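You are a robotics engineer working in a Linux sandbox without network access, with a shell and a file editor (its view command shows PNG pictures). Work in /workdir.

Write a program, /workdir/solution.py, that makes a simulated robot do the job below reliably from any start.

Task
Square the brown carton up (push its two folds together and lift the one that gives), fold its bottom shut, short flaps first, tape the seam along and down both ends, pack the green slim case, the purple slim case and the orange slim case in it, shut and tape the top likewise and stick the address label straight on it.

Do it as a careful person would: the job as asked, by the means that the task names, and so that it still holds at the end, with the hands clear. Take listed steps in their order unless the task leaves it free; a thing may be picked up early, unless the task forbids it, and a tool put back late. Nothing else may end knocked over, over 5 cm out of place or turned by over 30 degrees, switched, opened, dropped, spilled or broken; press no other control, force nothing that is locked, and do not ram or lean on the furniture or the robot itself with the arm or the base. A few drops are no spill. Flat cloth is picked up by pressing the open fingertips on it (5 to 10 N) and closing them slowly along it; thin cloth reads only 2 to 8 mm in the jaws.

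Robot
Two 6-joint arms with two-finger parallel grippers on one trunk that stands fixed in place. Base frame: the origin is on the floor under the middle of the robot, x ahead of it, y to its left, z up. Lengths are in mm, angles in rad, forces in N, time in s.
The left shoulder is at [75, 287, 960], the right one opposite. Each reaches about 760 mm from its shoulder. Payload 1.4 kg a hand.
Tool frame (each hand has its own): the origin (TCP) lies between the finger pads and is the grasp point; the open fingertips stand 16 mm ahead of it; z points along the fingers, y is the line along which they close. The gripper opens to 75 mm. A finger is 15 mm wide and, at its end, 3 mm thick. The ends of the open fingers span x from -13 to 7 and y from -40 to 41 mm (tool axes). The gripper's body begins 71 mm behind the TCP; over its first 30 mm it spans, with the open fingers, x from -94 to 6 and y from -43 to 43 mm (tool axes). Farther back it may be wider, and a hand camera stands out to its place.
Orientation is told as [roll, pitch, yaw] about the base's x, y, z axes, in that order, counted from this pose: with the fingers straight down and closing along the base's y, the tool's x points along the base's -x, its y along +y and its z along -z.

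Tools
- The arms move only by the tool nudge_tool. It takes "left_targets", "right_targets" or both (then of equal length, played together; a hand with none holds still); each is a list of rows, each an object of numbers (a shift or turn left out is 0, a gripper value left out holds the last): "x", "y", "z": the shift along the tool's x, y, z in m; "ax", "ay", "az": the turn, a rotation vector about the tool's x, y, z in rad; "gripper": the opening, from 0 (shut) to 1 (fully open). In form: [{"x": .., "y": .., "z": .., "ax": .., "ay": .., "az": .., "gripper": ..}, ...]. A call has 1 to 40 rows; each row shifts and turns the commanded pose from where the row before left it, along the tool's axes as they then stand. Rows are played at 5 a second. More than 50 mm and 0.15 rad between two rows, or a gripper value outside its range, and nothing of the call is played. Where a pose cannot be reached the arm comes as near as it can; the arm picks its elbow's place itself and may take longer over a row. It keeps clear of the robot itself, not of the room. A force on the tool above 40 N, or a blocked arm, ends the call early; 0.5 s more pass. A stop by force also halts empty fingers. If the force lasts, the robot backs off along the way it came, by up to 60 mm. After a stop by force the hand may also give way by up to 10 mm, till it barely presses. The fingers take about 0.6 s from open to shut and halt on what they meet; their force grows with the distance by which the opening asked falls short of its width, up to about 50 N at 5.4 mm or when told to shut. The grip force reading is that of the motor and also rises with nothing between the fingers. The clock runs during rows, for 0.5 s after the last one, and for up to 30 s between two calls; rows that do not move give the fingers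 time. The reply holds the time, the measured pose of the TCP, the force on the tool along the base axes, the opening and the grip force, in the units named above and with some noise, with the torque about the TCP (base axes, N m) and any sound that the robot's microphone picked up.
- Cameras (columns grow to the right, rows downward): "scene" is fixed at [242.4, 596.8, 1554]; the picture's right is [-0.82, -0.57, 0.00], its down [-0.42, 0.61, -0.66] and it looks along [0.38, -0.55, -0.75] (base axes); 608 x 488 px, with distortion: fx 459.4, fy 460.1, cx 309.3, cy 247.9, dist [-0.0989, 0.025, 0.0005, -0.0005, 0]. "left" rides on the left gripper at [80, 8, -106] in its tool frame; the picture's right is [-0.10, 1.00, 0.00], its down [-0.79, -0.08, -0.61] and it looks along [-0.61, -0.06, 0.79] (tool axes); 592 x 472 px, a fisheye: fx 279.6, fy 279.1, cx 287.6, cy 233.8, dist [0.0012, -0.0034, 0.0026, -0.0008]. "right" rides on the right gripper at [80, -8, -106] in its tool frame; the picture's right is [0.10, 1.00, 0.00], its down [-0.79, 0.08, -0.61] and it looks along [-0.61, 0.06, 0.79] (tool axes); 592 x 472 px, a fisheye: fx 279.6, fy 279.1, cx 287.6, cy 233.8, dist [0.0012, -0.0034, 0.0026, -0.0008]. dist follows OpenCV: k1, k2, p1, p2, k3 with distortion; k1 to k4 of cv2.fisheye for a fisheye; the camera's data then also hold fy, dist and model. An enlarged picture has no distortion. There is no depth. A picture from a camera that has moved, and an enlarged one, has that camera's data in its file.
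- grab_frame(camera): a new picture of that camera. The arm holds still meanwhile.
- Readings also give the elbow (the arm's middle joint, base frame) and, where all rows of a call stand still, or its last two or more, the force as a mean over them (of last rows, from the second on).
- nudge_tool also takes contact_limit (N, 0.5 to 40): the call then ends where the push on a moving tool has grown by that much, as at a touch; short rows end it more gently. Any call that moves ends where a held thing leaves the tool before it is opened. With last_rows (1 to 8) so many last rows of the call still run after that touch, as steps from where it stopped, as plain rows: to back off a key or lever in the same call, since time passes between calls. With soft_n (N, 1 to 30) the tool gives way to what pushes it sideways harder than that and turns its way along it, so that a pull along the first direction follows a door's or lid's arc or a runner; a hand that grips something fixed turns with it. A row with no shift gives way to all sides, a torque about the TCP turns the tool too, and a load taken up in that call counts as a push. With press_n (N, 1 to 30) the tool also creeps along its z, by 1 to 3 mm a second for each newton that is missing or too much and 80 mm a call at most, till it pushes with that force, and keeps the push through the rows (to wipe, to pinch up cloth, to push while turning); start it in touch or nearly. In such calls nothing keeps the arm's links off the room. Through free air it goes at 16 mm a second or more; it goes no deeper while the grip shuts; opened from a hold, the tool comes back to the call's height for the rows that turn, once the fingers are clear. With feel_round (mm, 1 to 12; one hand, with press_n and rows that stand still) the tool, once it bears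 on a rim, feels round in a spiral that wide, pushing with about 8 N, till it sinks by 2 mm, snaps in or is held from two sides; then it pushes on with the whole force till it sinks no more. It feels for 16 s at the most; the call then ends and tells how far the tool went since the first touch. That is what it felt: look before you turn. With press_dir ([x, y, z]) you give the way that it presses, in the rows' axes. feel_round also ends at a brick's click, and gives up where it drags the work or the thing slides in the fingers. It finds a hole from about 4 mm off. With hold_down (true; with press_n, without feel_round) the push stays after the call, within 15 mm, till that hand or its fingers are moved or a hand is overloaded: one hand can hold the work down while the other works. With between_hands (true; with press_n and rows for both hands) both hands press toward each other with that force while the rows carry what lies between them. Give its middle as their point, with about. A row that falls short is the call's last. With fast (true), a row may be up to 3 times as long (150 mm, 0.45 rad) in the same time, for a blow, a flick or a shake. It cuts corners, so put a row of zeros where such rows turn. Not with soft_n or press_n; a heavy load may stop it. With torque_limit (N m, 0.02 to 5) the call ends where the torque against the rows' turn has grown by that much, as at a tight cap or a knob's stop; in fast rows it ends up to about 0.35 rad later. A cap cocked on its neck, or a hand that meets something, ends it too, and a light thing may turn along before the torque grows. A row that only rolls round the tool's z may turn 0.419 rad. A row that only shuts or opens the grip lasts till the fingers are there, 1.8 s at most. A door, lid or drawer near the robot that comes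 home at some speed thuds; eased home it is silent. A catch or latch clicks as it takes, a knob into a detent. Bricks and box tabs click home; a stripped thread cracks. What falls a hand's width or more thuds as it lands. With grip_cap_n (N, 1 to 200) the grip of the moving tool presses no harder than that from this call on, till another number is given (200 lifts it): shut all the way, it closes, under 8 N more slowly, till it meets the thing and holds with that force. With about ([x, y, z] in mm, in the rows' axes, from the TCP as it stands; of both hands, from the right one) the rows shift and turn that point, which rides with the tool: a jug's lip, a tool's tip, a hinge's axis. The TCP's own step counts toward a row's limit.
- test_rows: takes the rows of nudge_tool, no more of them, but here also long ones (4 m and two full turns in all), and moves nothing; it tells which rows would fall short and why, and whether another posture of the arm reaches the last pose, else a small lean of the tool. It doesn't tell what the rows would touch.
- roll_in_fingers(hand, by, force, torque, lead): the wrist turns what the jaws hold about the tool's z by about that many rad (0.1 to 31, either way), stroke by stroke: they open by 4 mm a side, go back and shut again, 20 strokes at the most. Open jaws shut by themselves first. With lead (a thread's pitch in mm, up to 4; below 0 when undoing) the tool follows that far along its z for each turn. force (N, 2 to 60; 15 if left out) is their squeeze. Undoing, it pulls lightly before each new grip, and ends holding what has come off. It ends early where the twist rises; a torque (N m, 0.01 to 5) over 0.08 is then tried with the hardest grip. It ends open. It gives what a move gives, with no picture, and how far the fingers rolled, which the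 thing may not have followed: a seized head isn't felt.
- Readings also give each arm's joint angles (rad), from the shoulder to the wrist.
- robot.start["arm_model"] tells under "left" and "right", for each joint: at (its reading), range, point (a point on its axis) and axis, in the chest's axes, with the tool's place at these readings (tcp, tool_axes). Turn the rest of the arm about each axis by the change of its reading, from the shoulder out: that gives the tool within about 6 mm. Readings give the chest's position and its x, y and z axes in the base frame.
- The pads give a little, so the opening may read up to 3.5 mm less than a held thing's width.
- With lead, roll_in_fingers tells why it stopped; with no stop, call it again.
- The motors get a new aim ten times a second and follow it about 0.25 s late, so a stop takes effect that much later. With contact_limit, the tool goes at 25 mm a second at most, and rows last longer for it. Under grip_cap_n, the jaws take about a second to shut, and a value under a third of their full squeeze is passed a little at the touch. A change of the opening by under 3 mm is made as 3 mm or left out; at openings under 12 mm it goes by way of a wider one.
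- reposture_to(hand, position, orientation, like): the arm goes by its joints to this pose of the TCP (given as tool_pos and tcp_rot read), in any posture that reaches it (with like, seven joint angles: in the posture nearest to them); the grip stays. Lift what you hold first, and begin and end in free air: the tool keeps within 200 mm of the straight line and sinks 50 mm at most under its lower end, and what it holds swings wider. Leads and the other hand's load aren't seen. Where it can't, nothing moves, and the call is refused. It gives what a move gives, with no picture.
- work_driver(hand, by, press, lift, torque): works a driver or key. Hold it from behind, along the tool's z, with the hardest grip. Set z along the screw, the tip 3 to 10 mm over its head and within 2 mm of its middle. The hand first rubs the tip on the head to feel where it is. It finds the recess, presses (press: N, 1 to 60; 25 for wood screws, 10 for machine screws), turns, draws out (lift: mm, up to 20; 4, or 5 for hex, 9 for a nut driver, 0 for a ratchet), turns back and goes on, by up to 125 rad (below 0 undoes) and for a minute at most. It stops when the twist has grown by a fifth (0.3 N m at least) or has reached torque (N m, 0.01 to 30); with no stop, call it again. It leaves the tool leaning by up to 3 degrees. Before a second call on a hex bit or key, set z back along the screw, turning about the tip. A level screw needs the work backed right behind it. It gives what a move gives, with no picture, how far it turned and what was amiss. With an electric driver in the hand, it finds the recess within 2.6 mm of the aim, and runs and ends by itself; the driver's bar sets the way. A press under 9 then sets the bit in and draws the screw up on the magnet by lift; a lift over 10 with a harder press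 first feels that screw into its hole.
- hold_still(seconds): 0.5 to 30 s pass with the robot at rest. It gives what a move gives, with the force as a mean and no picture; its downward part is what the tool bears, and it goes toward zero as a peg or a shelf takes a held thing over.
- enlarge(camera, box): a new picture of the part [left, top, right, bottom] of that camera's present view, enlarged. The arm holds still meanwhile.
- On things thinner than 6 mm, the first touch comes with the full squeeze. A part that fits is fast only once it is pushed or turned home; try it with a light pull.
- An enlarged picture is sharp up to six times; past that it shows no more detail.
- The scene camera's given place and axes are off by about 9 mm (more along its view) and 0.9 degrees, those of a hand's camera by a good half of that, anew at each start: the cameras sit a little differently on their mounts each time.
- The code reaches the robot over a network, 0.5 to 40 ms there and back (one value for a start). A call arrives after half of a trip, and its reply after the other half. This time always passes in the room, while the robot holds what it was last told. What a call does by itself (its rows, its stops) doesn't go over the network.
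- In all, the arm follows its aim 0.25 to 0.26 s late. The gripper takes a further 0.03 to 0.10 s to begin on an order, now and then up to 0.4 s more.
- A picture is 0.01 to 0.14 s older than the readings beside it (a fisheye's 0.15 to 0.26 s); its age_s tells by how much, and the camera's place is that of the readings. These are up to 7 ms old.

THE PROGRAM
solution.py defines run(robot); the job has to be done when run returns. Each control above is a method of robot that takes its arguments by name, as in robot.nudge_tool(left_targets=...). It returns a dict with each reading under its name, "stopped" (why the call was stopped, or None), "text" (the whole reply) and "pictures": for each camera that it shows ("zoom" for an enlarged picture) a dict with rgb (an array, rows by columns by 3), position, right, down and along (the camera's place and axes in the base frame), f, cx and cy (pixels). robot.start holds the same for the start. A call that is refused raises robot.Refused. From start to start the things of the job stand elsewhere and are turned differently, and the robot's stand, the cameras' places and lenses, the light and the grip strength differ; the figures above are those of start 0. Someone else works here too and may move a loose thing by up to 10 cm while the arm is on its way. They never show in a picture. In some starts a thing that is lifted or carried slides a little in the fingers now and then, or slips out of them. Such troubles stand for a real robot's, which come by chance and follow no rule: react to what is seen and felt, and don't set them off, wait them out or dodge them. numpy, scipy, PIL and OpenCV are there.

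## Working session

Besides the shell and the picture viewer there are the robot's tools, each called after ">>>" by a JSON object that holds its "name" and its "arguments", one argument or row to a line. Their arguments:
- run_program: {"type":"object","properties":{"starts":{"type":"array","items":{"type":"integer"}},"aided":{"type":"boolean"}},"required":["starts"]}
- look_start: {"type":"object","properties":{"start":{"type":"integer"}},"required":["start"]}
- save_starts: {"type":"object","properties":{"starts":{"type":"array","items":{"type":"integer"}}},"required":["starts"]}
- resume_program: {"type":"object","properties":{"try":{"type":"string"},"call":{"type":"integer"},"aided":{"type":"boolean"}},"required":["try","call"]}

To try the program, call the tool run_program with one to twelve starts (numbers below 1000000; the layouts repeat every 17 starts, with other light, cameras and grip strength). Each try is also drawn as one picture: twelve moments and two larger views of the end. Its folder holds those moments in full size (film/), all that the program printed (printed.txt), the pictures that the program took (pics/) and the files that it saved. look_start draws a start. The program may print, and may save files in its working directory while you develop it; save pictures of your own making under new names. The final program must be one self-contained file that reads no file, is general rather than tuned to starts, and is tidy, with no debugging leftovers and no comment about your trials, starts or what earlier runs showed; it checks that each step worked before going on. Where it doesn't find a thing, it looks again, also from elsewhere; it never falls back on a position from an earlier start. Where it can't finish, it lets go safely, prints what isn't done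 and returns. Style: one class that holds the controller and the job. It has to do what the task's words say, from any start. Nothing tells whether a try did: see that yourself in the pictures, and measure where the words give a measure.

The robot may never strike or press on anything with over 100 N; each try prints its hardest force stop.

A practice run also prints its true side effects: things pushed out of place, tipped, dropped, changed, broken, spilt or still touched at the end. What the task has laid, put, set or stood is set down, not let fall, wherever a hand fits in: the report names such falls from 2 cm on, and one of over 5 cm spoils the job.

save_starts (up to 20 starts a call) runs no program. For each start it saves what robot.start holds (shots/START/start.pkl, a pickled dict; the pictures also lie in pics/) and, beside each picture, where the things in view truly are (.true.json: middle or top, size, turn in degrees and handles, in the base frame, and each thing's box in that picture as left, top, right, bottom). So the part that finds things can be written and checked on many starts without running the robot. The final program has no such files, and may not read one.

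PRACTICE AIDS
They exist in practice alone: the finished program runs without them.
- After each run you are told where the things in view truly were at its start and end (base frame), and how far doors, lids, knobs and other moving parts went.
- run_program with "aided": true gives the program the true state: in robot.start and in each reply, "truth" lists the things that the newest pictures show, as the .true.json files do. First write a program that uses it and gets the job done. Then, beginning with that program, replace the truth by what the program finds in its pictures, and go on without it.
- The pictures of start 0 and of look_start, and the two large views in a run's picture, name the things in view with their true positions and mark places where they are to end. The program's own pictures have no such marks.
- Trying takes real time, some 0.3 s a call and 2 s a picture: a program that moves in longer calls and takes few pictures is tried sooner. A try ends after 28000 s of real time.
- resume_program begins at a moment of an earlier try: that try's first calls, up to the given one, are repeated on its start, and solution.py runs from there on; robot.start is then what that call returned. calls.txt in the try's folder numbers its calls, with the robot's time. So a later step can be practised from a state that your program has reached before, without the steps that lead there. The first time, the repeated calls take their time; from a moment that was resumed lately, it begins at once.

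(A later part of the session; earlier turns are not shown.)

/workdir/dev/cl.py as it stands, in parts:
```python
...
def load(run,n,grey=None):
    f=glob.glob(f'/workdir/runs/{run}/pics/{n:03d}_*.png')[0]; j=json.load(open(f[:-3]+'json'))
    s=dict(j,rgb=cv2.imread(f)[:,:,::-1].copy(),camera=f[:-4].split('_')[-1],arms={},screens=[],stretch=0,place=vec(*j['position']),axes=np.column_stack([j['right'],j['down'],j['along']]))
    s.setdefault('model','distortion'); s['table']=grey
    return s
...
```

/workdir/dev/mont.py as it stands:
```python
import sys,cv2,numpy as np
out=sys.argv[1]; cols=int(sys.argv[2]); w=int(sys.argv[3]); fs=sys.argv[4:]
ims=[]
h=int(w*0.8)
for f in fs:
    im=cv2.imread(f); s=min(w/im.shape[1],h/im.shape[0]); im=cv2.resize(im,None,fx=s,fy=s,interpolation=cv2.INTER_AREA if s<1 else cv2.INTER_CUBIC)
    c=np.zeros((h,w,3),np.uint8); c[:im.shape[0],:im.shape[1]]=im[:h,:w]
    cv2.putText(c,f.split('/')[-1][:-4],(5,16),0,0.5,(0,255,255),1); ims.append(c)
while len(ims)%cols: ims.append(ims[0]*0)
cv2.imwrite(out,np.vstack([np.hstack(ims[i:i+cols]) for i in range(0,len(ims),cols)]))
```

```bash
cd /workdir; cat src/6_open.py
```

```text
    # ---- Squaring the carton and standing it up ----

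    def take_stock(self):
        """Finds all things, and chooses where between them the carton is worked on."""
        shots = self.looks()
        for name in THINGS:
            self.find(name, shots=shots)
        self.table = self.places['flat carton'][2]
        self.front = min(self.footprint(name)[:, 0].min() for name in THINGS)
        self.require(room_from(self.footprint('address label')) < 40, 'the table has no free room to work on the carton')
        self.gun_home = self.places['tape gun']
        for name in CASES * 2:
            if room_from(self.footprint(name)) > -40:
                self.drag_case(name, lambda place: self.way_out(name, place))
                self.find(name)
        right = np.vstack([self.footprint(name) for name in (*CASES, 'address label')])
        x = np.clip(self.front + 100, 385, 440)
        y = np.clip((right[:, 1] + 157 - .7 * abs(right[:, 0] - x + 32)).max(), 65, 110)
        self.room = room_from(right), self.footprint('tape gun')[:, 1].min() - 10
        self.work = vec(x, y, 23 + .09 * (x - 385))
        self.packing = vec(max(x - 25, 385), np.clip(self.room[0] + 112, 15, 50), 0)

    def footprint(self, name):
        if name == 'address label':
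            return lying(block((-57, 86), (-60, 60), (0,)), *self.places[name])
        return np.vstack(THINGS[name][1](*self.places[name]))

    def way_out(self, name, place):
        """The nearest place outside the carton's room to which a case slides without meeting anything."""
        others = [other for other in THINGS if other != name]
        least = min(self.gap(case_shape(*place), *others), 12) - 3
        ways = [vec(cos(angle), sin(angle), 0, 0) for angle in range(-135, 1, 15)]
        for far in range(40, 240, 20):
            ways = [way for way in ways if self.gap(case_shape(*(place + way * far)), *others) > least]
            for way in ways:
                if room_from(case_shape(*(place + way * (far - 20)))[0]) < -50:
                    return place + way * far
        return place

    @staticmethod
    def tilted(hand, across, tilt, pitch):
        """Fingers down and closing along `across`, the wrist leaned to the hand's own side and back."""
        ahead = cross(across, UP)
        return turn(across, -pitch) @ leaned(-ahead, across * SIDE[hand] * tilt)

    def drag_flat(self):
        """Slides the flat carton by two fingertips to where there is room at both of its folds."""
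        right, left = self.room
        goal = vec(max(self.work[0], 440), min(right + 275, (right + left) / 2 + 10), self.table, 0)

        def tips(place, height=0., force=ZERO):
            middle, ahead, across = axes_of(place)
            middle[2] = self.table + 10 + height
            return {hand: self.roomiest(hand, [Aim(middle + across * offset - ahead * 35, self.tilted(hand, across, 20, pitch),
                                                   force=force, grip=0) for pitch in range(18, -20, -3)])
                    for hand, offset in (('left', 160), ('right', -60))}

        for within in (14, 18, 22, 26):
            place = self.find('flat carton')
            if length(place[:2] - goal[:2]) < within and abs(place[3]) < .3 * within:
                return
            place = self.come_to(lambda: self.find('flat carton'), lambda found: tips(found, 70))
            self.together(tips(place, 8))
            self.touch(tips(place), -UP, 6)
            starts = {hand: self.point(hand) - aim.p for hand, aim in tips(place).items()}
            path = [tips(place + share * (goal - place), force=-6 * UP) for share in (.33, .67, 1)]
            pull = {hand: path[-1][hand].p - aim.p for hand, aim in tips(place).items()}
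            self.together(*({hand: shifted(aim, starts[hand], force=aim.force + 2.5 * pull[hand] / (length(pull[hand]) + 10))
                             for hand, aim in stage.items()} for stage in path), step=10)
            self.lift_off(*HANDS)
            self.places['flat carton'] = goal
            self.park(*HANDS)
        raise RuntimeError('the flat carton could not be slid into place')

    def lift_off(self, *hands, by=60 * UP):
        """Eases these hands' push where they are and lifts them."""
        eased = {hand: Aim(self.point(hand), self.aim[hand].R, self.aim[hand].at) for hand in hands}
        self.move(**{hand: [aim, shifted(aim, 12 * UP), shifted(aim, by)] for hand, aim in eased.items()}, step=15)

    def square(self):
        """Pushes the two folds together, lifts the right one as it gives, and bends the creases past square."""
        gap = 19
        jig = vec(-1, gap / 2 + 2.2, 16)
        rest = (gap + 4.4) * sin(23)

        def at_folds(place, wide, height=0., squeeze=0., down=0.):
            middle, _, across = axes_of(place)
            middle[2] = self.table + height
            return {'left': Aim(middle + across * (196 + wide) + UP, self.tilted('left', across, 22, 0), TIP,
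                                -across * squeeze - UP * down, 0),
                    'right': Aim(middle - across * (196 + wide) + UP * rest, self.tilted('right', across, 23, 0), jig,
                                 across * squeeze - UP * down, gap)}

        def grasped(place):
            """The place between the fingertips, which is nearer than the carton's where things crowd the hands."""
            places = [place - np.r_[back * axes_of(place)[1], 0] for back in (0, 12, 24, 36)]
            return max(places, key=lambda at: min(14, *(self.clearance(hand, aim, 'address label', 'tape gun')
                                                        for hand, aim in at_folds(at, 12).items())))

        place = grasped(self.come_to(lambda: self.find('flat carton'), lambda found: at_folds(grasped(found), 12, 70)))
        across = axes_of(place)[2]
        self.together(at_folds(place, 12, 10))
        self.settle(*HANDS, within=2.5)
        self.touch(at_folds(place, 12), -UP, 3)
        floor = {hand: self.point(hand)[2] - aim.p[2] for hand, aim in at_folds(place, 0).items()}
        self.together({hand: shifted(aim, UP * floor[hand]) for hand, aim in at_folds(place, -2, 0, 4, 3).items()}, step=5)
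        self.table += np.mean(list(floor.values()))
        left, right = self.point('left'), self.point('right')
        self.require(abs((left - right) @ across - 392) < 12, 'the fingertips missed the folds')
        for squeeze in (9, 16):
            self.move(**{hand: shifted(self.aim[hand], p=p, force=-SIDE[hand] * squeeze * across - 4 * UP)
                         for hand, p in zip(HANDS, (left, right))})
            self.require((self.point('left') - self.point('right')) @ across > 355, 'a fingertip slipped off its fold')
        crease = (left + right) / 2 - 25 * across
        crease[2] = right[2] - 6
        slide = np.clip(self.room[0] + 155, 75, 110) + 85 - crease[1]

        def opened(angle, rocked, squeeze, left_tilt, right_tilt, slid):
            """The folds of the carton opened by `angle` and rocked to the right about its lower crease."""
            origin = crease + across * slide * slid
            a = origin + 217 * (across * cos(rocked) + UP * sin(rocked))
            c = origin + 168 * (UP * sin(angle - rocked) - across * cos(angle - rocked))
            c[2] = max(c[2], right[2])
            force = unit(c - a) * squeeze
            pitches = range(0, 50, 5) if angle > 20 else (0,)
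            return {'left': self.roomiest('left', [Aim(a, self.tilted('left', across, left_tilt, pitch), TIP,
                                                       force - UP * (1 if rocked else 3)) for pitch in pitches]),
                    'right': self.roomiest('right', [Aim(c, self.tilted('right', across, right_tilt, pitch), jig,
                                                         -force - UP * (rocked > 0)) for pitch in pitches])}

        self.together(opened(8, 0, 16, 22, 23, 0), opened(15, 0, 15, 22, 28, 0), opened(25, 0, 12, 22, 35, 0), step=7)
        self.require(self.point('right')[2] > right[2] + 25 and min(length(self.push(hand)) for hand in HANDS) > 5,
                     'the fold did not rise')
        self.together(*(opened(*stage) for stage in ((40, 8, 8, 30, 42, .1), (60, 24, 6, 45, 50, .3), (90, 38, 4.5, 55, 55, .6),
                                                     (110, 45, 4, 60, 58, .8), (128, 50, 4, 62, 60, 1))), step=10)
        self.call('hold_still', seconds=22)
        self.together(*(opened(*stage, 1) for stage in ((125, 64, 3, 58, 55), (121, 78, 3, 54, 50), (113, 92, 2, 49, 43),
                                                        (103, 101, 1, 45, 38))), step=7)
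        left, right = (self.aim[hand]._replace(force=ZERO) for hand in HANDS)
        self.move([shifted(left, 25 * (across + UP)), shifted(left, 130 * across + 30 * UP, R=self.tilted('left', across, 45, 25))],
                  [shifted(right, 5 * UP - 15 * across), shifted(right, 90 * UP - 50 * across)], step=12)
        self.park(*HANDS)
        self.places['tube'] = vec(*(crease + across * (slide - 85) + (self.places['flat carton'] - place)[:3])[:2],
                                  self.table, place[3], 0, 0, 0, 0)
        self.require(abs(self.find_tube()[5]) < 14, 'the carton did not stay square')

    def find_tube(self):
        self.places['tube'] = self.follow(tube_shape, [self.places['tube']], TUBE_STEPS)
        return self.places['tube']

    def lies_open(self, lower):
        """Whether the carton lies on a short wall, with its far flaps at this angle."""
        x, y, _, angle = self.places.get('carton', self.places['tube'])[:4]
        guesses = [vec(x + ahead, y, self.table, angle, lower, 0, 0, 0) for ahead in (0, 80)]
        place = self.match(tube_shape, guesses, TUBE_STEPS, self.looks())
        if place is not None:
            self.places['tube'] = place
        return place is not None

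    def stand_up(self):
        """Takes the lying carton by the long flaps that face the robot and raises them in two strokes."""
        lower = self.places['tube'][4]
        middle = 52.3 if lower else 136.5

        def start(place):
            foot, ahead, across = axes_of(place)
            return vec(*(foot - 127 * ahead + 168 * sin(place[5]) * across)[:2], place[3])

        def ends(x, y, angle, raised, pitch, up=0., back=0., wide=0., grip=None):
            """Both hands at the long flaps' ends, the carton being raised from lying (0) to standing (90)."""
            end, ahead, across = axes_of((x, y, self.table + up + (middle + 126) * sin(raised) + 168 * cos(raised), angle))
            end -= back * (ahead * cos(raised) - UP * sin(raised))
            return {hand: Aim(end + SIDE[hand] * across * (86 + wide - 76 * sin(bent) * (1 - raised / 90)),
                              turn(UP, 6 * (hand == 'right')) @ leaned(-ahead, (pitch - 90) * ahead), ZERO, grip=grip)
                    for hand, bent in zip(HANDS, self.places['tube'][6:])}

        first = start(self.come_to(self.find_tube, lambda found: ends(*start(found), 0, 62, 75, 32, 15, 44)))
        last = vec(self.work[0] + 45, max(self.work[1], 60), 6)
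        half = vec(first[0] + 27, first[1], first[2] / 2)
        self.together(ends(*first, 0, 31, back=31))
        self.settle(*HANDS, within=2.5)
        self.together(ends(*first, 0, 31), step=12)
        self.grip_flaps(*HANDS)
        self.together(*(ends(*(first + share * (half - first)), 37 * share, 31 + 35 * share, up)
                        for share, up in ((.33, 5), (.67, 8), (1, 0))), step=15)
        for hand in HANDS:
            self.grip([hand], 16)
            self.go(hand, ends(*half, 37, 8)[hand])
            self.grip_flaps(hand)
        self.together(*(ends(*(half + share * (last - half)), 37 + 53 * share, 8 + 51 * share, up)
                        for share, up in ((.33, 10), (.67, 12), (1, 12), (1, -2))), step=15)
        self.grip(HANDS, 40)
        self.together(ends(*last, 90, 48, back=50))
        self.park(*HANDS)
        self.places['carton'] = vec(last[0] - 55, last[1] - 6, self.table + middle, last[2], lower, 0, 0, 0, 0)

    def set_up(self):
        if 'tube' not in self.places:
            self.drag_flat()
            self.square()
        if 'carton' not in self.places or self.lies_open(0):
            self.stand_up()
        self.find_carton()

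    def grip_flaps(self, *hands):
        self.grip(hands, 0, 20)
        self.require(all(self.opening(hand) > 1 for hand in hands), 'a hand missed its flap')

    def bring(self, to, within=14):
        """Moves the standing carton to this place and heading."""
        for _ in range(4):
            place = self.find_carton()
            if length(place[:2] - to[:2]) < within and abs(place[3] - to[2]) < .3 * within:
                return
            (self.carry if max(place[7:]) < 25 else self.shove)(to)
            self.park(*HANDS)
            self.places['carton'][[0, 1, 3]] = to
        raise RuntimeError('the carton could not be set in its place')

    def carry(self, to):
        """Carries the carton by its upright long flaps, and bends them out a little so that the short ones pass."""

        def ends(place, up=0., grip=None):
            middle, u, v = axes_of(place)
            tops = {hand: middle - 15 * u + SIDE[hand] * v * (86 - 74 * sin(bent)) + UP * (50.5 + 74 * cos(bent) + up)
                    for hand, bent in zip(HANDS, place[7:])}
            return {hand: Aim(top, leaned(-u, -35 * u + 3 * SIDE[hand] * v), ZERO, grip=grip) for hand, top in tops.items()}

        place = self.come_to(self.find_carton, lambda found: ends(found, 65, 44))
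        goal = np.r_[to[:2], place[2], to[2], place[4:]]
        self.together(ends(place, 35), ends(place), step=12)
        self.grip_flaps(*HANDS)
        self.together(ends(place, 10), *(ends(place + share * (goal - place), 10) for share in (.33, .67, 1)), step=12)
        self.settle(*HANDS, within=5)
        self.together(ends(goal, -1), step=6)
        self.grip(HANDS, 40)
        upright, v = np.r_[goal[:7], 0, 0], axes_of(goal)[2]
        self.together({hand: shifted(aim, 35 * SIDE[hand] * v, force=2.5 * SIDE[hand] * v) for hand, aim in ends(upright).items()},
                      step=10, rest=3)
        self.together(ends(upright), ends(upright, 60), step=15)

    def pinched(self, place, along, height, wide=0., force=0.):
        """Both closed fingertips on the long walls of the carton at this place and heading."""
        spot, u, v = axes_of((*place[:2], self.table + height, place[2]))
        return {hand: Aim(spot + along * u + (90 + wide) * SIDE[hand] * v,
                          self.tilted(hand, v, 43, pitch) @ turn(UP, -SIDE[hand] * 10), TIP, -force * SIDE[hand] * v, 0)
                for hand, pitch in zip(HANDS, (5, 35))}

    def shove(self, to):
        """Slides the carton between two fingertips; its folded flaps keep it square."""
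        height = self.places['carton'][2] - self.table + 20
        first = self.come_to(lambda: self.find_carton()[[0, 1, 3]], lambda found: self.pinched(found, 0, height + 90, 55))
        self.together(self.pinched(first, 0, height, 30), self.pinched(first, 0, height, 10))
        self.settle(*HANDS, within=2.5)
        self.together(*(self.pinched(first + share * (to - first), 0, height, 0, 3.5) for share in (0, .33, .67, 1)), step=6, swing=2)
        self.together(self.pinched(to, 0, height), self.pinched(to, 0, height + 8, 35), self.pinched(to, 0, height + 100, 60), step=15)
```

```bash
cd /workdir/runs; sed -n 547,590p 132_start206/trace.txt | cut -c1-200; ls 132_start206 | grep -E "p4(6|7|8)" | grep png; cat 132_start206/printed.txt | tail -20; cd ..; python3 - <<'E'
import pickle,numpy as np
L=pickle.load(open('dev/layouts.pk','rb'))
for k in sorted(L):
    print(k,{a:np.round(np.array(b)).astype(int).tolist() if not isinstance(b,dict) else b for a,b in L[k].items()})
E
```

```text
#472 t715 straddle:763<take_case:1654<g:143 r p[262,-264,780] e[0,0,0] r[0,0,0] F[0,0,0] g68 m0.37
== ERR #472 the arms were stopped: stopped in row 4 (right hand): the force on the tool passed its limit at 45 N (the readings are from after the stop); the commanded pose is now the measured one ['ta
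#474 t718 let_go:1895<g:143<attempt:1925 l p[224,462,1008] e[1,-1,0] r[0,0,0] F[0,0,0] g12 m0.42
#474 t718 let_go:1895<g:143<attempt:1925 r p[264,-263,780] e[1,0,0] r[0,0,0] F[0,0,0] g75 m0.37
#475 t722 retreat:929<let_go:1905<g:143<attempt:1925 r p[262,-263,1042] e[-2,0,2] r[2,-7,-1] F[1,0,-2] g75 m-0.09
#476 t723 retreat:929<let_go:1906<g:143<attempt:1925 l p[225,462,1037] e[1,0,-3] r[-1,0,0] F[-2,-1,2] g12 m0.31
#477 t724 park:792<let_go:1907<g:143<attempt:1925 l p[211,459,1018] e[-2,-2,4] r[1,0,0] F[4,2,-4] g0 m0.44
#479 t728 park:792<let_go:1913<g:143<attempt:1925 r p[264,-259,1023] e[-1,-2,1] r[0,0,0] F[1,1,-1] g0 m0.35
== CK 480 let_go TRUE [378,30,792,3] B l90 r90 f90 b90 sq90 T l0 r1 f-1 b-1 t729
follow#483 standing_shape [377,14,793,0,90,0,0,-2,-3] q [0.93] l [0.02] TRUE [378,30,792,3] B l90 r90 f90 b90 sq90 T l0 r1 f-1 b-1
#484 t733 look_inside:1720<g:143<pack:1746 r p[378,19,996] e[-7,6,1] r[0,0,1] F[1,-1,0] g0 m0.13
#485 t734 look_inside:1721<g:143<pack:1746 r p[380,20,961] e[-5,6,-4] r[0,0,0] F[0,-1,1] g0 m0.28
-- look_inside []
#487 t739 park:792<pack:1757<g:143<attempt:1919 r p[265,-257,1025] e[-1,0,3] r[0,-1,0] F[1,1,-2] g0 m0.35
spot green case [222,-276,733,-90] d[-11,-18,-2] q0.65
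follow#494 standing_shape [378,12,793,0,90,0,0,-1,-2] q [0.93] l [0.02] TRUE [378,30,792,3] B l90 r90 f90 b90 sq90 T l0 r1 f-1 b-1
spot green case [222,-276,732,-90] d[-11,-18,-2] q0.65
#498 t747 come_to:935<take_case:1651<g:143<pack:1758 r p[222,-298,865] e[0,1,-2] r[0,0,0] F[0,0,2] g68 m0.39
spot green case [218,-268,740,-92] d[-15,-10,-4] q0.94
#502 t748 take_case:1653<g:143<pack:1758 r p[217,-289,867] e[0,0,1] r[0,-1,0] F[0,0,-1] g68 m0.34
==   #503>> right hand out of reach, approached as far as the arm can: row 3 (row 3: the arm would meet the robot's body; short by 5.0 mm and 0.0 rad)
==   #505>> right hand out of reach, approached as far as the arm can: row 1 (row 1: the arm would meet the robot's body; short by 8.0 mm and 0.017 rad)
#506 t752 straddle:763 r p[216,-289,796] e[0,0,0] r[0,0,0] F[0,0,-1] g68 m0.29
#506 t752 straddle:763<take_case:1654<g:143 r p[216,-289,796] e[0,0,0] r[0,0,0] F[0,0,-1] g68 m0.29
==   #507>> right hand out of reach, approached as far as the arm can: row 1 (row 1: the arm would meet the robot's body; short by 11.0 mm and 0.017 rad)
==   #509>> right hand out of reach, approached as far as the arm can: row 1 (row 1: the arm would meet the robot's body; short by 9.0 mm and 0.017 rad)
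#510 t754 straddle:763 r p[218,-289,793] e[0,0,0] r[0,0,0] F[0,0,0] g68 m0.28
#510 t754 straddle:763<take_case:1654<g:143 r p[218,-289,793] e[0,0,0] r[0,0,0] F[0,0,0] g68 m0.28
== ERR #510 an arm could not reach its place ['take_case:1654', 'straddle:763', 'go:728', 'move:36', 'move:716', 'move:36', 'move:714'] TRUE [378,30,792,3] B l90 r90 f90 b90 sq90 T l0 r1 f-1 b-1
#512 t758 let_go:1895<g:143<attempt:1925 l p[225,461,1013] e[-1,0,3] r[1,0,0] F[2,1,-2] g12 m0.44
#512 t758 let_go:1895<g:143<attempt:1925 r p[218,-289,793] e[0,0,0] r[0,0,0] F[0,0,0] g75 m0.28
#513 t760 retreat:929<let_go:1905<g:143<attempt:1925 r p[216,-289,1043] e[-3,0,2] r[3,-13,-1] F[2,-1,-4] g75 m-0.14
#514 t762 retreat:929<let_go:1906<g:143<attempt:1925 l p[225,462,1036] e[0,1,-4] r[-2,1,0] F[-2,-1,2] g12 m0.35
#515 t763 park:792<let_go:1907<g:143<attempt:1925 l p[211,465,1012] e[-2,3,-2] r[-1,0,0] F[0,-1,1] g0 m0.44
#517 t767 park:792<let_go:1913<g:143<attempt:1925 r p[267,-257,1020] e[1,0,-1] r[0,0,0] F[-1,-1,1] g0 m0.35
== CK 518 let_go TRUE [378,30,792,3] B l90 r90 f90 b90 sq90 T l0 r1 f-1 b-1 t768
follow#521 standing_shape [378,12,793,0,90,0,0,-1,-2] q [0.94] l [0.02] TRUE [378,30,792,3] B l90 r90 f90 b90 sq90 T l0 r1 f-1 b-1
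#522 t772 look_inside:1720<g:143<pack:1746 r p[383,17,993] e[-3,4,-2] r[0,0,1] F[0,-1,1] g0 m0.13
#523 t773 look_inside:1721<g:143<pack:1746 r p[384,18,960] e[-2,5,-5] r[0,0,0] F[0,-1,2] g0 m0.28
-- look_inside []
#525 t777 park:792<pack:1757<g:143<attempt:1919 r p[266,-256,1024] e[0,1,2] r[0,0,0] F[0,0,-1] g0 m0.35
spot green case [222,-282,726,-90] d[-11,-24,-2] q0.71
follow#532 standing_shape [378,12,793,0,90,0,0,1,-1] q [0.94] l [0.02] TRUE [378,30,792,3] B l90 r90 f90 b90 sq90 T l0 r1 f-1 b-1
spot green case [222,-284,724,-90] d[-11,-26,-2] q0.72
p460_scene.png
p461_left.png
p462_right.png
p463_scene.png
p465_left.png
p466_right.png
p467_scene.png
p481_left.png
p482_right.png
p483_scene.png
p486_right.png
p489_left.png
Trouble: the arms were stopped: stopped in row 4 (right hand): the force on the tool passed its limit at 45 N (the readings are from after the stop); the commanded pose is now the measured one.
Trouble: an arm could not reach its place.
Trouble: an arm could not reach its place.
Trouble: reposture_to was refused: it found no way there; nothing moved.
Trouble: an arm could not reach its place.
Trouble: an arm could not reach its place.
Not done: packing the cases, shutting and taping the top, sticking the label on.
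0 {'flat': [535, 150, 0], 'gun': [482, 452, 0], 'label': [705, -180, 0], 'leaf': [904, 150, 0], 'cases': [[399, -202, -61], [501, -175, -90], [604, -195, 71]]}
1 {'flat': [455, 112, 4], 'gun': [425, 398, 8], 'label': [542, -197, -29], 'leaf': [734, 108, 1], 'cases': [[240, -240, -87], [324, -247, -86], [419, -191, -74]]}
2 {'flat': [390, 143, 24], 'gun': [345, 485, -13], 'label': [542, -159, -17], 'leaf': [690, 188, 6], 'cases': [[278, -229, -87], [351, -175, -90], [428, -169, 81]]}
3 {'flat': [476, 51, 7], 'gun': [427, 348, 4], 'label': [720, -280, 2], 'leaf': [841, 68, 0], 'cases': [[365, -257, -88], [467, -264, -88], [626, -216, -81]]}
4 {'flat': [435, 150, 0], 'gun': [382, 452, 0], 'label': [605, -180, 0], 'leaf': [804, 150, 0], 'cases': [[317, -175, -90], [401, -175, -90], [485, -175, -90]]}
5 {'flat': [477, 156, -8], 'gun': [407, 469, 6], 'label': [595, -196, 34], 'leaf': [746, 139, -7], 'cases': [[329, -151, 89], [409, -195, 88], [487, -153, -88]]}
6 {'flat': [503, 103, -7], 'gun': [359, 450, 9], 'label': [666, -165, -25], 'leaf': [785, 234, -4], 'cases': [[299, -258, 76], [405, -214, -85], [536, -206, 75]]}
7 {'flat': [421, 128, -5], 'gun': [332, 402, 0], 'label': [555, -230, 0], 'leaf': [754, 100, 0], 'cases': [[267, -225, -90], [351, -225, -90], [435, -225, -90]]}
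8 {'flat': [278, 304, 14], 'gun': [-27, 533, 40], 'label': [470, 218, 14], 'leaf': [490, 528, 44], 'cases': [[320, -18, -43], [402, 20, -39], [565, 44, -6]]}
9 {'flat': [481, 80, -27], 'gun': [511, 419, 6], 'label': [727, -215, -21], 'leaf': [840, 95, 5], 'cases': [[353, -253, 84], [445, -263, -79], [582, -227, -90]]}
10 {'flat': [470, 88, -23], 'gun': [524, 414, 9], 'label': [625, -260, 7], 'leaf': [816, 94, 8], 'cases': [[377, -252, -86], [458, -203, -85], [538, -222, -88]]}
11 {'flat': [535, 149, -18], 'gun': [432, 452, 0], 'label': [655, -180, 0], 'leaf': [854, 150, 0], 'cases': [[343, -229, 73], [451, -175, -90], [535, -175, -90]]}
12 {'flat': [495, 126, 17], 'gun': [414, 454, 9], 'label': [651, -179, 40], 'leaf': [795, 239, 4], 'cases': [[318, -255, 87], [437, -316, 59], [492, -133, 26]]}
13 {'flat': [510, 146, -11], 'gun': [545, 461, 6], 'label': [626, -148, 0], 'leaf': [807, 158, -14], 'cases': [[343, -290, -83], [433, -161, -79], [541, -141, -85]]}
14 {'flat': [455, 92, -12], 'gun': [442, 377, 7], 'label': [629, -176, 18], 'leaf': [864, 106, 0], 'cases': [[363, -171, 84], [458, -237, -85], [533, -243, -90]]}
15 {'flat': [427, 157, -13], 'gun': [430, 459, 7], 'label': [625, -177, -24], 'leaf': [822, 137, -1], 'cases': [[306, -162, 82], [440, -188, 8], [641, 48, -72]]}
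16 {'flat': [485, 100, 0], 'gun': [432, 402, 0], 'label': [655, -230, 0], 'leaf': [854, 100, 0], 'cases': [[367, -225, -90], [451, -225, -90], [535, -225, -90]]}
```

```bash
cd /workdir; python3 dev/mont.py dev/a.png 3 600 runs/132_start206/p466_right.png runs/132_start206/p467_scene.png runs/132_start206/p489_scene.png 2>&1; ls runs/132_start206/p46*png runs/132_start206/p49*.png runs/132_start206/p50*.png
```

```text
[ WARN:0@0.032] global loadsave.cpp:275 findDecoder imread_('runs/132_start206/p489_scene.png'): can't open/read file: check file path/integrity
Traceback (most recent call last):
  File "/workdir/dev/mont.py", line 6, in <module>
    im=cv2.imread(f); s=min(w/im.shape[1],h/im.shape[0]); im=cv2.resize(im,None,fx=s,fy=s,interpolation=cv2.INTER_AREA if s<1 else cv2.INTER_CUBIC)
                              ^^^^^^^^
AttributeError: 'NoneType' object has no attribute 'shape'
runs/132_start206/p460_scene.png
runs/132_start206/p461_left.png
runs/132_start206/p462_right.png
runs/132_start206/p463_scene.png
runs/132_start206/p465_left.png
runs/132_start206/p466_right.png
runs/132_start206/p467_scene.png
runs/132_start206/p490_right.png
runs/132_start206/p491_scene.png
runs/132_start206/p492_left.png
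runs/132_start206/p493_right.png
runs/132_start206/p494_scene.png
runs/132_start206/p495_left.png
runs/132_start206/p496_right.png
runs/132_start206/p497_scene.png
runs/132_start206/p499_left.png
runs/132_start206/p500_right.png
runs/132_start206/p501_scene.png
```

```bash
cd /workdir; R=runs/132_start206; python3 dev/mont.py dev/a.png 3 600 $R/p466_right.png $R/p467_scene.png $R/p483_scene.png $R/p500_right.png $R/p491_scene.png $R/p481_left.png; python3 - <<'E'
import pickle,numpy as np
R='/workdir/runs/132_start206/'
for f in ('p463_scene','p467_scene','p483_scene','p491_scene','p501_scene'):
    d=pickle.load(open(R+f+'.pkl','rb')); t=d['truth'].get('green slim case'); print(f,t and (t['centre'],t['yaw']))
E
sed -n 465,476p $R/calls.txt | cut -c1-200
```

```text
p463_scene ([278.0, -229.0, 759.0], -87.0)
p467_scene ([278.0, -229.0, 759.0], -87.0)
p483_scene ([233.0, -258.0, 759.0], -88.0)
p491_scene ([233.0, -258.0, 759.0], -88.0)
p501_scene ([233.0, -258.0, 759.0], -88.0)
465 709.2 s grab_frame
466 709.2 s grab_frame
467 709.3 s grab_frame
468 710.6 s nudge_tool
469 712.0 s nudge_tool
470 712.9 s nudge_tool
471 713.8 s nudge_tool
472 715.0 s nudge_tool
473 716.5 s hold_still
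474 718.4 s nudge_tool
475 721.5 s nudge_tool
476 722.7 s nudge_tool
```

View /workdir/dev/a.png

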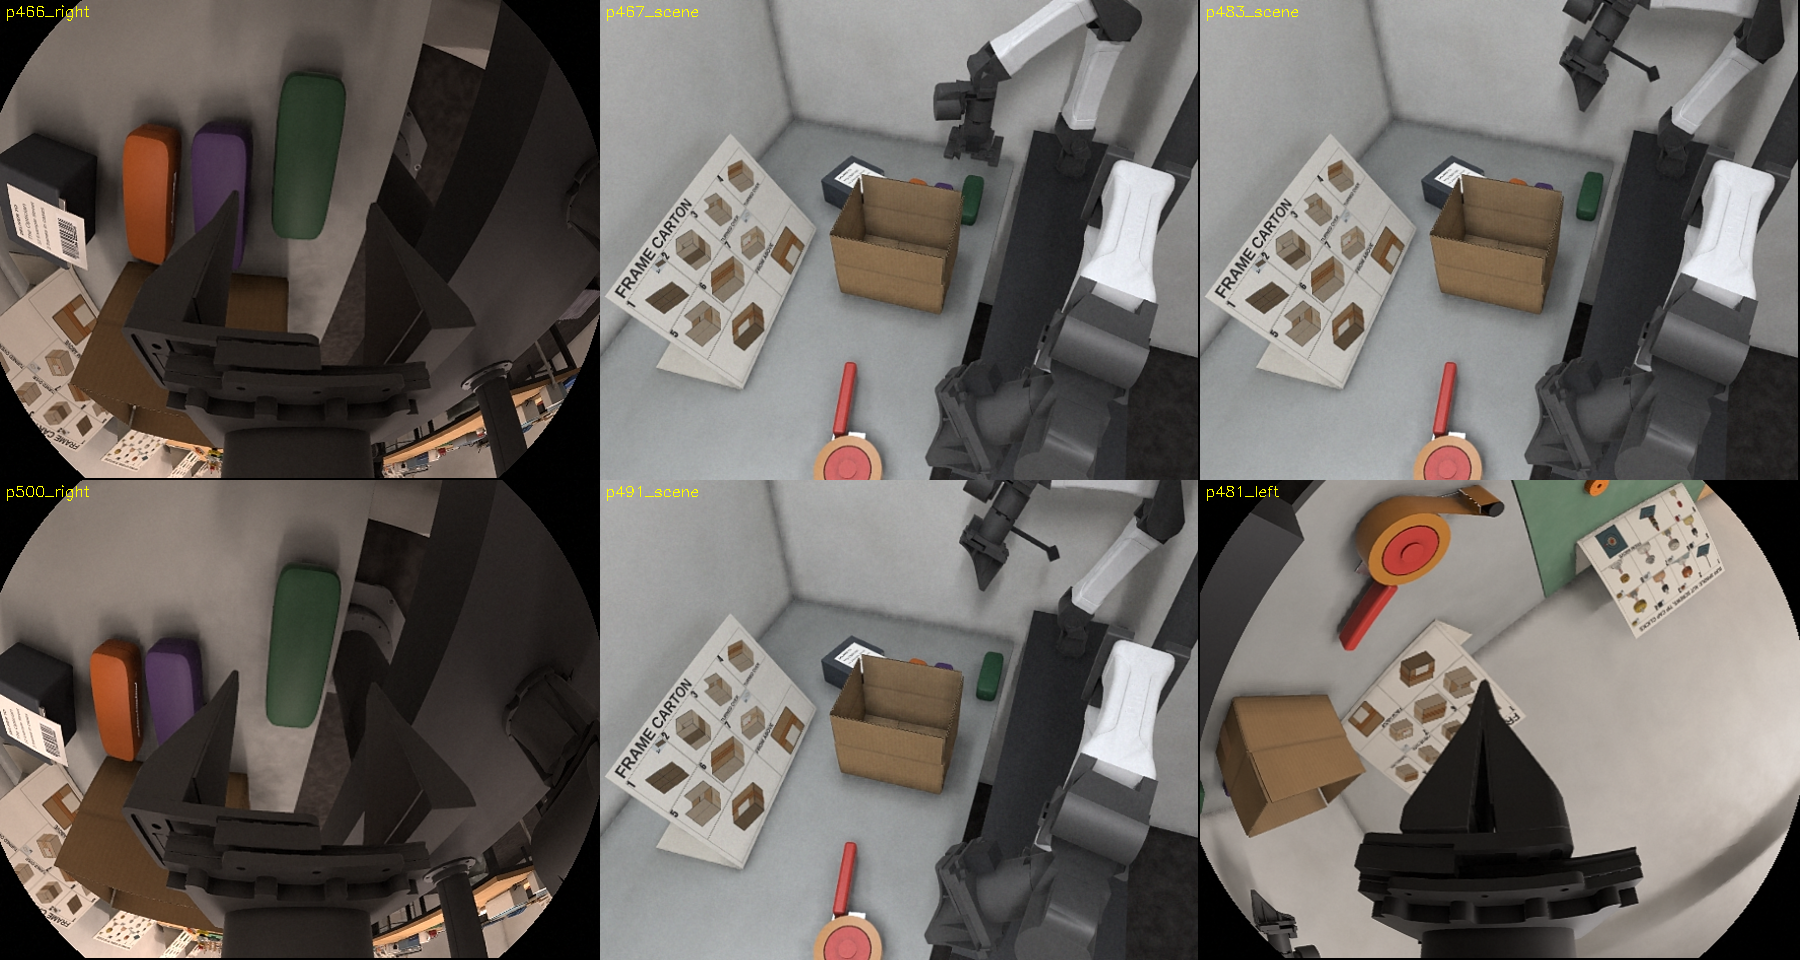

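```bash
cd /workdir/runs; awk '/CK 631/,/CK 844/' 132_start204/trace.txt | grep -v -E "park|^spot|^follow" | cut -c1-170 | tail -75; ls 132_start204/p8[0-9][0-9]*.png | tr '\n' ' '
```

```text
#750 t1083 take_case:1655<g:143<pack:1758 r p[416,-210,754] e[2,1,-1] r[0,-1,0] F[0,0,0] g51 m0.87
#751 t1085 take_case:1658<g:143<pack:1758 r p[416,-212,843] e[1,-1,-2] r[0,0,0] F[0,0,1] g51 m0.57
-- take_case None
#752 t1089 put_case:1684<g:143<pack:1759 r p[384,-149,991] e[-1,1,-3] r[0,0,0] F[0,0,1] g51 m0.60
#753 t1091 put_case:1685<g:143<pack:1759 r p[423,54,995] e[-2,4,2] r[0,0,0] F[0,0,0] g51 m0.11
==     case in fingers green case [ 2.8 -1.  -2. ] [0.72, 0.75, 0.69] [1,2,-1]
#759 t1095 put_case:1691<g:143<pack:1759 r p[430,91,920] e[5,3,11] r[2,-1,0] F[0,0,-2] g51 m0.07
#760 t1096 settle:752<put_case:1692<g:143<pack:1759 r p[423,87,903] e[-2,-1,-5] r[0,1,0] F[0,0,1] g51 m0.07
#761 t1097 settle:752<put_case:1692<g:143<pack:1759 r p[423,84,901] e[-3,-4,-7] r[-1,1,0] F[0,0,1] g51 m0.07
#762 t1098 settle:752<put_case:1692<g:143<pack:1759 r p[424,86,904] e[-2,-2,-4] r[-1,1,0] F[0,0,1] g51 m0.07
#763 t1099 settle:752<put_case:1692<g:143<pack:1759 r p[429,91,916] e[3,3,7] r[1,-1,0] F[0,0,-1] g51 m0.07
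#764 t1100 settle:752<put_case:1692<g:143<pack:1759 r p[429,91,915] e[4,3,7] r[1,-1,0] F[0,0,-1] g51 m0.07
#765 t1101 settle:752<put_case:1692<g:143<pack:1759 r p[423,86,895] e[-2,-2,-13] r[-1,1,0] F[0,0,3] g51 m0.07
#766 t1102 settle:752<put_case:1692<g:143<pack:1759 r p[423,86,897] e[-3,-2,-11] r[-1,1,0] F[0,0,3] g51 m0.07
#767 t1104 put_case:1691<g:143<pack:1759 r p[406,85,810] e[-6,-3,-8] r[-1,1,0] F[0,0,2] g51 m0.10
#768 t1105 settle:752<put_case:1692<g:143<pack:1759 r p[416,92,822] e[4,4,4] r[1,-1,0] F[0,0,-1] g51 m0.10
#769 t1106 settle:752<put_case:1692<g:143<pack:1759 r p[415,90,819] e[3,2,1] r[0,-1,0] F[0,0,0] g51 m0.10
#770 t1107 settle:752<put_case:1692<g:143<pack:1759 r p[413,87,819] e[1,-1,1] r[0,0,0] F[0,0,0] g51 m0.10
#771 t1110 put_case:1695<g:143<pack:1759 r p[400,92,804] e[-10,4,26] r[2,3,0] F[2,1,-7] g51 m0.07
#772 t1112 put_case:1695<g:143<pack:1759 r p[385,85,798] e[-26,-8,19] r[-1,6,0] F[3,2,-6] g51 m0.13
#773 t1115 put_case:1695<g:143<pack:1759 r p[397,89,803] e[-13,6,24] r[2,3,0] F[2,1,-6] g51 m0.05
#774 t1117 put_case:1695<g:143<pack:1759 r p[396,94,804] e[-14,-4,26] r[1,4,1] F[2,2,-7] g51 m0.05
#775 t1120 put_case:1695<g:143<pack:1759 r p[397,87,803] e[-14,9,25] r[2,2,-1] F[2,0,-6] g51 m0.04
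#776 t1122 put_case:1695<g:143<pack:1759 r p[397,93,804] e[-14,5,25] r[2,3,0] F[2,1,-6] g51 m0.07
#777 t1124 put_case:1703<g:143<pack:1759 r p[397,94,805] e[0,1,1] r[0,0,0] F[0,0,0] g62 m0.04
#778 t1126 leave_carton:1716<put_case:1704<g:143 r p[413,92,839] e[-2,-2,-10] r[-1,1,-1] F[0,0,2] g62 m0.12
#779 t1128 leave_carton:1716<put_case:1704<g:143 r p[426,97,955] e[0,3,-3] r[0,0,0] F[0,-1,1] g0 m0.08
#780 t1130 put_case:1705<g:143<pack:1759 r p[426,97,955] e[0,2,-3] r[0,0,0] F[0,-1,1] g0 m0.08
-- put_case None
#781 t1131 look_inside:1720<g:143<pack:1746 r p[426,52,984] e[1,2,-10] r[0,1,0] F[-1,-1,2] g0 m0.11
#782 t1133 look_inside:1721<g:143<pack:1746 r p[426,51,963] e[1,1,-1] r[0,0,0] F[0,0,0] g0 m0.06
-- look_inside [np.float64(55.16657118341038)]
#795 t1145 come_to:935<take_case:1651<g:143<pack:1758 r p[489,-197,868] e[0,1,3] r[0,0,0] F[0,0,-1] g68 m0.32
#799 t1146 take_case:1653<g:143<pack:1758 r p[490,-199,870] e[1,-1,5] r[0,0,0] F[0,0,-2] g68 m0.31
#800 t1148 straddle:763<take_case:1654<g:143 r p[490,-199,791] e[1,-1,2] r[0,0,0] F[0,0,0] g68 m0.56
#801 t1149 straddle:763<take_case:1654<g:143 r p[491,-199,756] e[2,-1,1] r[0,0,0] F[0,0,0] g68 m0.66
#802 t1150 settle:752<straddle:764<take_case:1654<g:143 r p[487,-199,752] e[-2,-1,-2] r[0,0,0] F[0,0,1] g68 m0.66
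#803 t1151 settle:752<straddle:764<take_case:1654<g:143 r p[488,-199,756] e[-1,-1,2] r[0,0,0] F[0,0,-1] g68 m0.66
#804 t1153 take_case:1655<g:143<pack:1758 r p[488,-199,756] e[-1,-1,1] r[0,0,0] F[0,0,0] g51 m0.66
#805 t1155 take_case:1658<g:143<pack:1758 r p[487,-200,839] e[-1,-2,-5] r[-1,1,0] F[0,0,2] g51 m0.38
-- take_case None
#806 t1159 put_case:1684<g:143<pack:1759 r p[376,-146,993] e[-2,0,-1] r[0,0,1] F[0,0,0] g51 m0.59
#807 t1162 put_case:1685<g:143<pack:1759 r p[419,56,997] e[-4,3,3] r[0,0,0] F[1,0,-1] g51 m0.07
==     case in fingers purple case [-1.2  2.1 -2. ] [0.82, 0.83, 0.79] [-3,3,4]
#813 t1166 put_case:1691<g:143<pack:1759 r p[420,16,908] e[-2,-2,0] r[0,0,0] F[0,0,0] g51 m0.08
#814 t1168 put_case:1691<g:143<pack:1759 r p[407,19,820] e[0,1,1] r[0,0,0] F[0,0,0] g51 m0.05
#815 t1170 put_case:1695<g:143<pack:1759 r p[396,21,797] e[-10,3,18] r[1,2,1] F[2,0,-5] g51 m0.03
#816 t1173 put_case:1695<g:143<pack:1759 r p[401,27,794] e[-6,4,15] r[1,1,1] F[1,0,-4] g51 m0.12
#817 t1175 put_case:1695<g:143<pack:1759 r p[389,8,790] e[-18,-5,12] r[0,4,0] F[2,0,-3] g51 m0.12
#818 t1178 put_case:1695<g:143<pack:1759 r p[400,33,794] e[-7,5,16] r[1,1,1] F[1,0,-4] g51 m0.06
#819 t1180 put_case:1695<g:143<pack:1759 r p[403,10,792] e[-4,2,13] r[1,0,0] F[1,0,-4] g51 m0.06
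#820 t1183 put_case:1695<g:143<pack:1759 r p[403,13,794] e[-4,-5,16] r[0,1,1] F[1,1,-4] g51 m0.03
#821 t1184 put_case:1703<g:143<pack:1759 r p[397,14,793] e[-6,2,-1] r[0,2,0] F[1,0,0] g62 m0.08
#822 t1186 leave_carton:1716<put_case:1704<g:143 r p[409,14,844] e[-1,0,-4] r[0,0,0] F[0,0,1] g62 m0.06
#823 t1189 leave_carton:1716<put_case:1704<g:143 r p[421,15,958] e[0,1,0] r[1,0,0] F[0,0,0] g0 m0.06
#824 t1191 put_case:1705<g:143<pack:1759 r p[421,16,959] e[-1,2,0] r[0,0,0] F[0,0,0] g0 m0.06
-- put_case None
#825 t1192 look_inside:1720<g:143<pack:1746 r p[422,55,989] e[0,1,-4] r[0,0,0] F[0,0,1] g0 m0.07
#826 t1193 look_inside:1721<g:143<pack:1746 r p[424,52,963] e[2,-2,0] r[0,0,0] F[0,0,0] g0 m0.16
-- look_inside [np.float64(-43.56568054976424), np.float64(53.9326122497287)]
#828 t1197 spread_cases:1733<pack:1750<g:143 r p[405,59,797] e[-2,0,4] r[0,0,0] F[0,0,-1] g0 m0.16
#829 t1198 settle:752<spread_cases:1734<pack:1750<g:143 r p[406,61,798] e[-2,2,4] r[1,0,0] F[0,0,-1] g0 m0.16
#830 t1198 settle:752<spread_cases:1734<pack:1750<g:143 r p[406,61,798] e[-2,2,4] r[1,0,0] F[0,0,-1] g0 m0.16
#831 t1199 settle:752<spread_cases:1734<pack:1750<g:143 r p[409,60,797] e[1,1,3] r[0,0,0] F[0,0,-1] g0 m0.16
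#832 t1200 settle:752<spread_cases:1734<pack:1750<g:143 r p[410,61,797] e[3,2,3] r[0,0,0] F[0,0,-1] g0 m0.16
#833 t1201 settle:752<spread_cases:1734<pack:1750<g:143 r p[405,57,793] e[-3,-2,0] r[0,1,-1] F[0,0,0] g0 m0.16
#834 t1203 spread_cases:1735<pack:1750<g:143 r p[403,69,789] e[-4,9,32] r[4,1,0] F[2,1,-8] g0 m0.14
== ERR #834 the fingers found no gap between the cases ['pack:1750', 'spread_cases:1736'] TRUE [436,58,792,2] B l90 r90 f90 b90 sq90 T l6 r1 f-1 b-1
#836 t1207 let_go:1895<g:143<attempt:1925 l p[226,463,1009] e[-1,1,0] r[0,0,0] F[0,0,0] g12 m0.44
#836 t1207 let_go:1895<g:143<attempt:1925 r p[403,78,810] e[0,9,21] r[3,-1,0] F[1,0,-5] g12 m-0.07
#837 t1208 leave_carton:1716<let_go:1897<g:143 r p[408,76,837] e[-4,-1,-11] r[-1,1,0] F[0,0,3] g12 m0.03
#838 t1211 leave_carton:1716<let_go:1897<g:143 r p[422,80,955] e[-1,2,-3] r[0,0,0] F[0,0,1] g0 m0.10
#839 t1213 retreat:929<let_go:1905<g:143<attempt:1925 r p[424,85,1049] e[2,6,11] r[8,-8,1] F[0,0,-2] g0 m-0.25
#840 t1214 retreat:929<let_go:1906<g:143<attempt:1925 l p[223,466,1034] e[-2,3,-5] r[-1,1,0] F[-1,-1,2] g12 m0.44
== CK 844 let_go TRUE [436,58,792,2] B l90 r90 f90 b90 sq90 T l1 r1 f-1 b-1 t1220
132_start204/p808_left.png 132_start204/p809_right.png 132_start204/p810_scene.png 132_start204/p811_scene.png 132_start204/p812_left.png 132_start204/p827_right.png 132_start204/p845_left.png 132_start204/p846_right.png 132_start204/p847_scene.png 132_start204/p850_right.png 132_start204/p867_left.png 132_start204/p868_right.png 132_start204/p869_scene.png 132_start204/p872_right.png 132_start204/p892_left.png 132_start204/p893_right.png 132_start204/p894_scene.png 132_start204/p897_right.png 
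```

```bash
cd /workdir; R=runs/132_start204; ls $R/film | head -20; awk '/CK 631/,/CK 866/' $R/trace.txt | grep -E "^spot|^follow" | cut -c1-190; python3 dev/mont.py dev/a.png 3 600 $R/p809_right.png $R/p810_scene.png $R/p808_left.png $R/p827_right.png $R/p847_scene.png $R/p850_right.png
```

```text
00_0s.png
01_398s.png
02_701s.png
03_896s.png
04_951s.png
05_1017s.png
06_1076s.png
07_1139s.png
08_1163s.png
09_1321s.png
10_1419s.png
11_1454s.png
follow#634 standing_shape [440,51,791,-2,90,0,0,3,6] q [0.94] l [0.01] TRUE [453,53,792,-1] B l90 r90 f90 b90 sq90 T l0 r1 f1 b0
follow#637 standing_shape [441,51,791,-2,90,0,0,3,6] q [0.94] l [0.01] TRUE [453,53,792,-1] B l90 r90 f90 b90 sq90 T l0 r1 f1 b0
follow#641 standing_shape [438,51,791,-1,90,0,0,2,2] q [0.97] l [0.01] TRUE [453,53,792,-1] B l90 r90 f90 b90 sq90 T l0 r1 f1 b0
follow#658 standing_shape [415,48,791,-1,90,0,0,2,2] q [0.95] l [0.01] TRUE [426,50,792,1] B l90 r90 f90 b90 sq90 T l0 r1 f-1 b-1
spot green case [411,-140,739,87] d[-11,0,0] q0.98
follow#669 standing_shape [415,46,791,-1,90,0,0,1,4] q [0.95] l [0.01] TRUE [426,50,792,1] B l90 r90 f90 b90 sq90 T l0 r1 f-1 b-1
follow#672 standing_shape [415,46,791,0,90,0,0,1,4] q [0.95] l [0.01] TRUE [426,50,792,1] B l90 r90 f90 b90 sq90 T l0 r1 f-1 b-1
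follow#675 standing_shape [415,46,791,0,90,0,0,0,4] q [0.95] l [0.01] TRUE [426,50,792,1] B l90 r90 f90 b90 sq90 T l0 r1 f-1 b-1
follow#679 standing_shape [410,47,791,0,90,0,0,0,1] q [0.98] l [0.0] TRUE [426,50,792,1] B l90 r90 f90 b90 sq90 T l0 r1 f-1 b-1
follow#692 standing_shape [418,138,791,-1,90,0,0,-1,2] q [0.95] l [0.01] TRUE [428,141,792,0] B l90 r90 f90 b90 sq90 T l0 r1 f-1 b-1
spot green case [414,-139,737,87] d[-8,1,0] q0.94
spot green case [411,-141,738,87] d[-11,-1,0] q0.92
spot green case [416,-189,737,-97] d[-8,2,-3] q0.93
follow#714 standing_shape [418,136,791,0,90,0,0,-3,2] q [0.95] l [0.01] TRUE [428,141,792,0] B l90 r90 f90 b90 sq90 T l0 r1 f-1 b-1
follow#717 standing_shape [418,139,791,-1,90,0,0,-3,2] q [0.94] l [0.01] TRUE [428,141,792,0] B l90 r90 f90 b90 sq90 T l0 r1 f-1 b-1
follow#721 standing_shape [412,139,791,-1,90,0,0,0,1] q [0.98] l [0.01] TRUE [428,141,792,0] B l90 r90 f90 b90 sq90 T l0 r1 f-1 b-1
follow#738 standing_shape [418,50,791,0,90,0,0,-1,5] q [0.95] l [0.01] TRUE [430,54,792,2] B l90 r90 f90 b90 sq90 T l0 r1 f-1 b-1
spot green case [416,-191,739,84] d[-8,0,-2] q0.96
spot green case [416,-189,738,86] d[-8,2,0] q0.92
follow#758 standing_shape [415,50,791,2,90,0,0,-5,4] q [0.95] l [0.0] TRUE [430,54,792,2] B l90 r90 f90 b90 sq90 T l0 r1 f-1 b-1
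spot purple case [490,-176,737,-90] d[-11,-1,0] q0.94
follow#791 standing_shape [414,54,791,-1,90,0,0,-2,4] q [0.95] l [0.01] TRUE [426,57,792,0] B l90 r90 f90 b90 sq90 T l-1 r1 f-2 b-1
spot purple case [488,-176,738,-90] d[-13,-1,0] q0.93
spot purple case [489,-176,738,-92] d[-12,-1,-2] q0.89
follow#812 standing_shape [412,54,791,0,90,0,0,-5,4] q [0.95] l [0.0] TRUE [426,57,792,0] B l90 r90 f90 b90 sq90 T l-1 r1 f-2 b-1
follow#847 standing_shape [424,55,791,2,90,0,0,-2,5] q [0.94] l [0.01] TRUE [436,58,792,2] B l90 r90 f90 b90 sq90 T l1 r1 f-1 b-1
```

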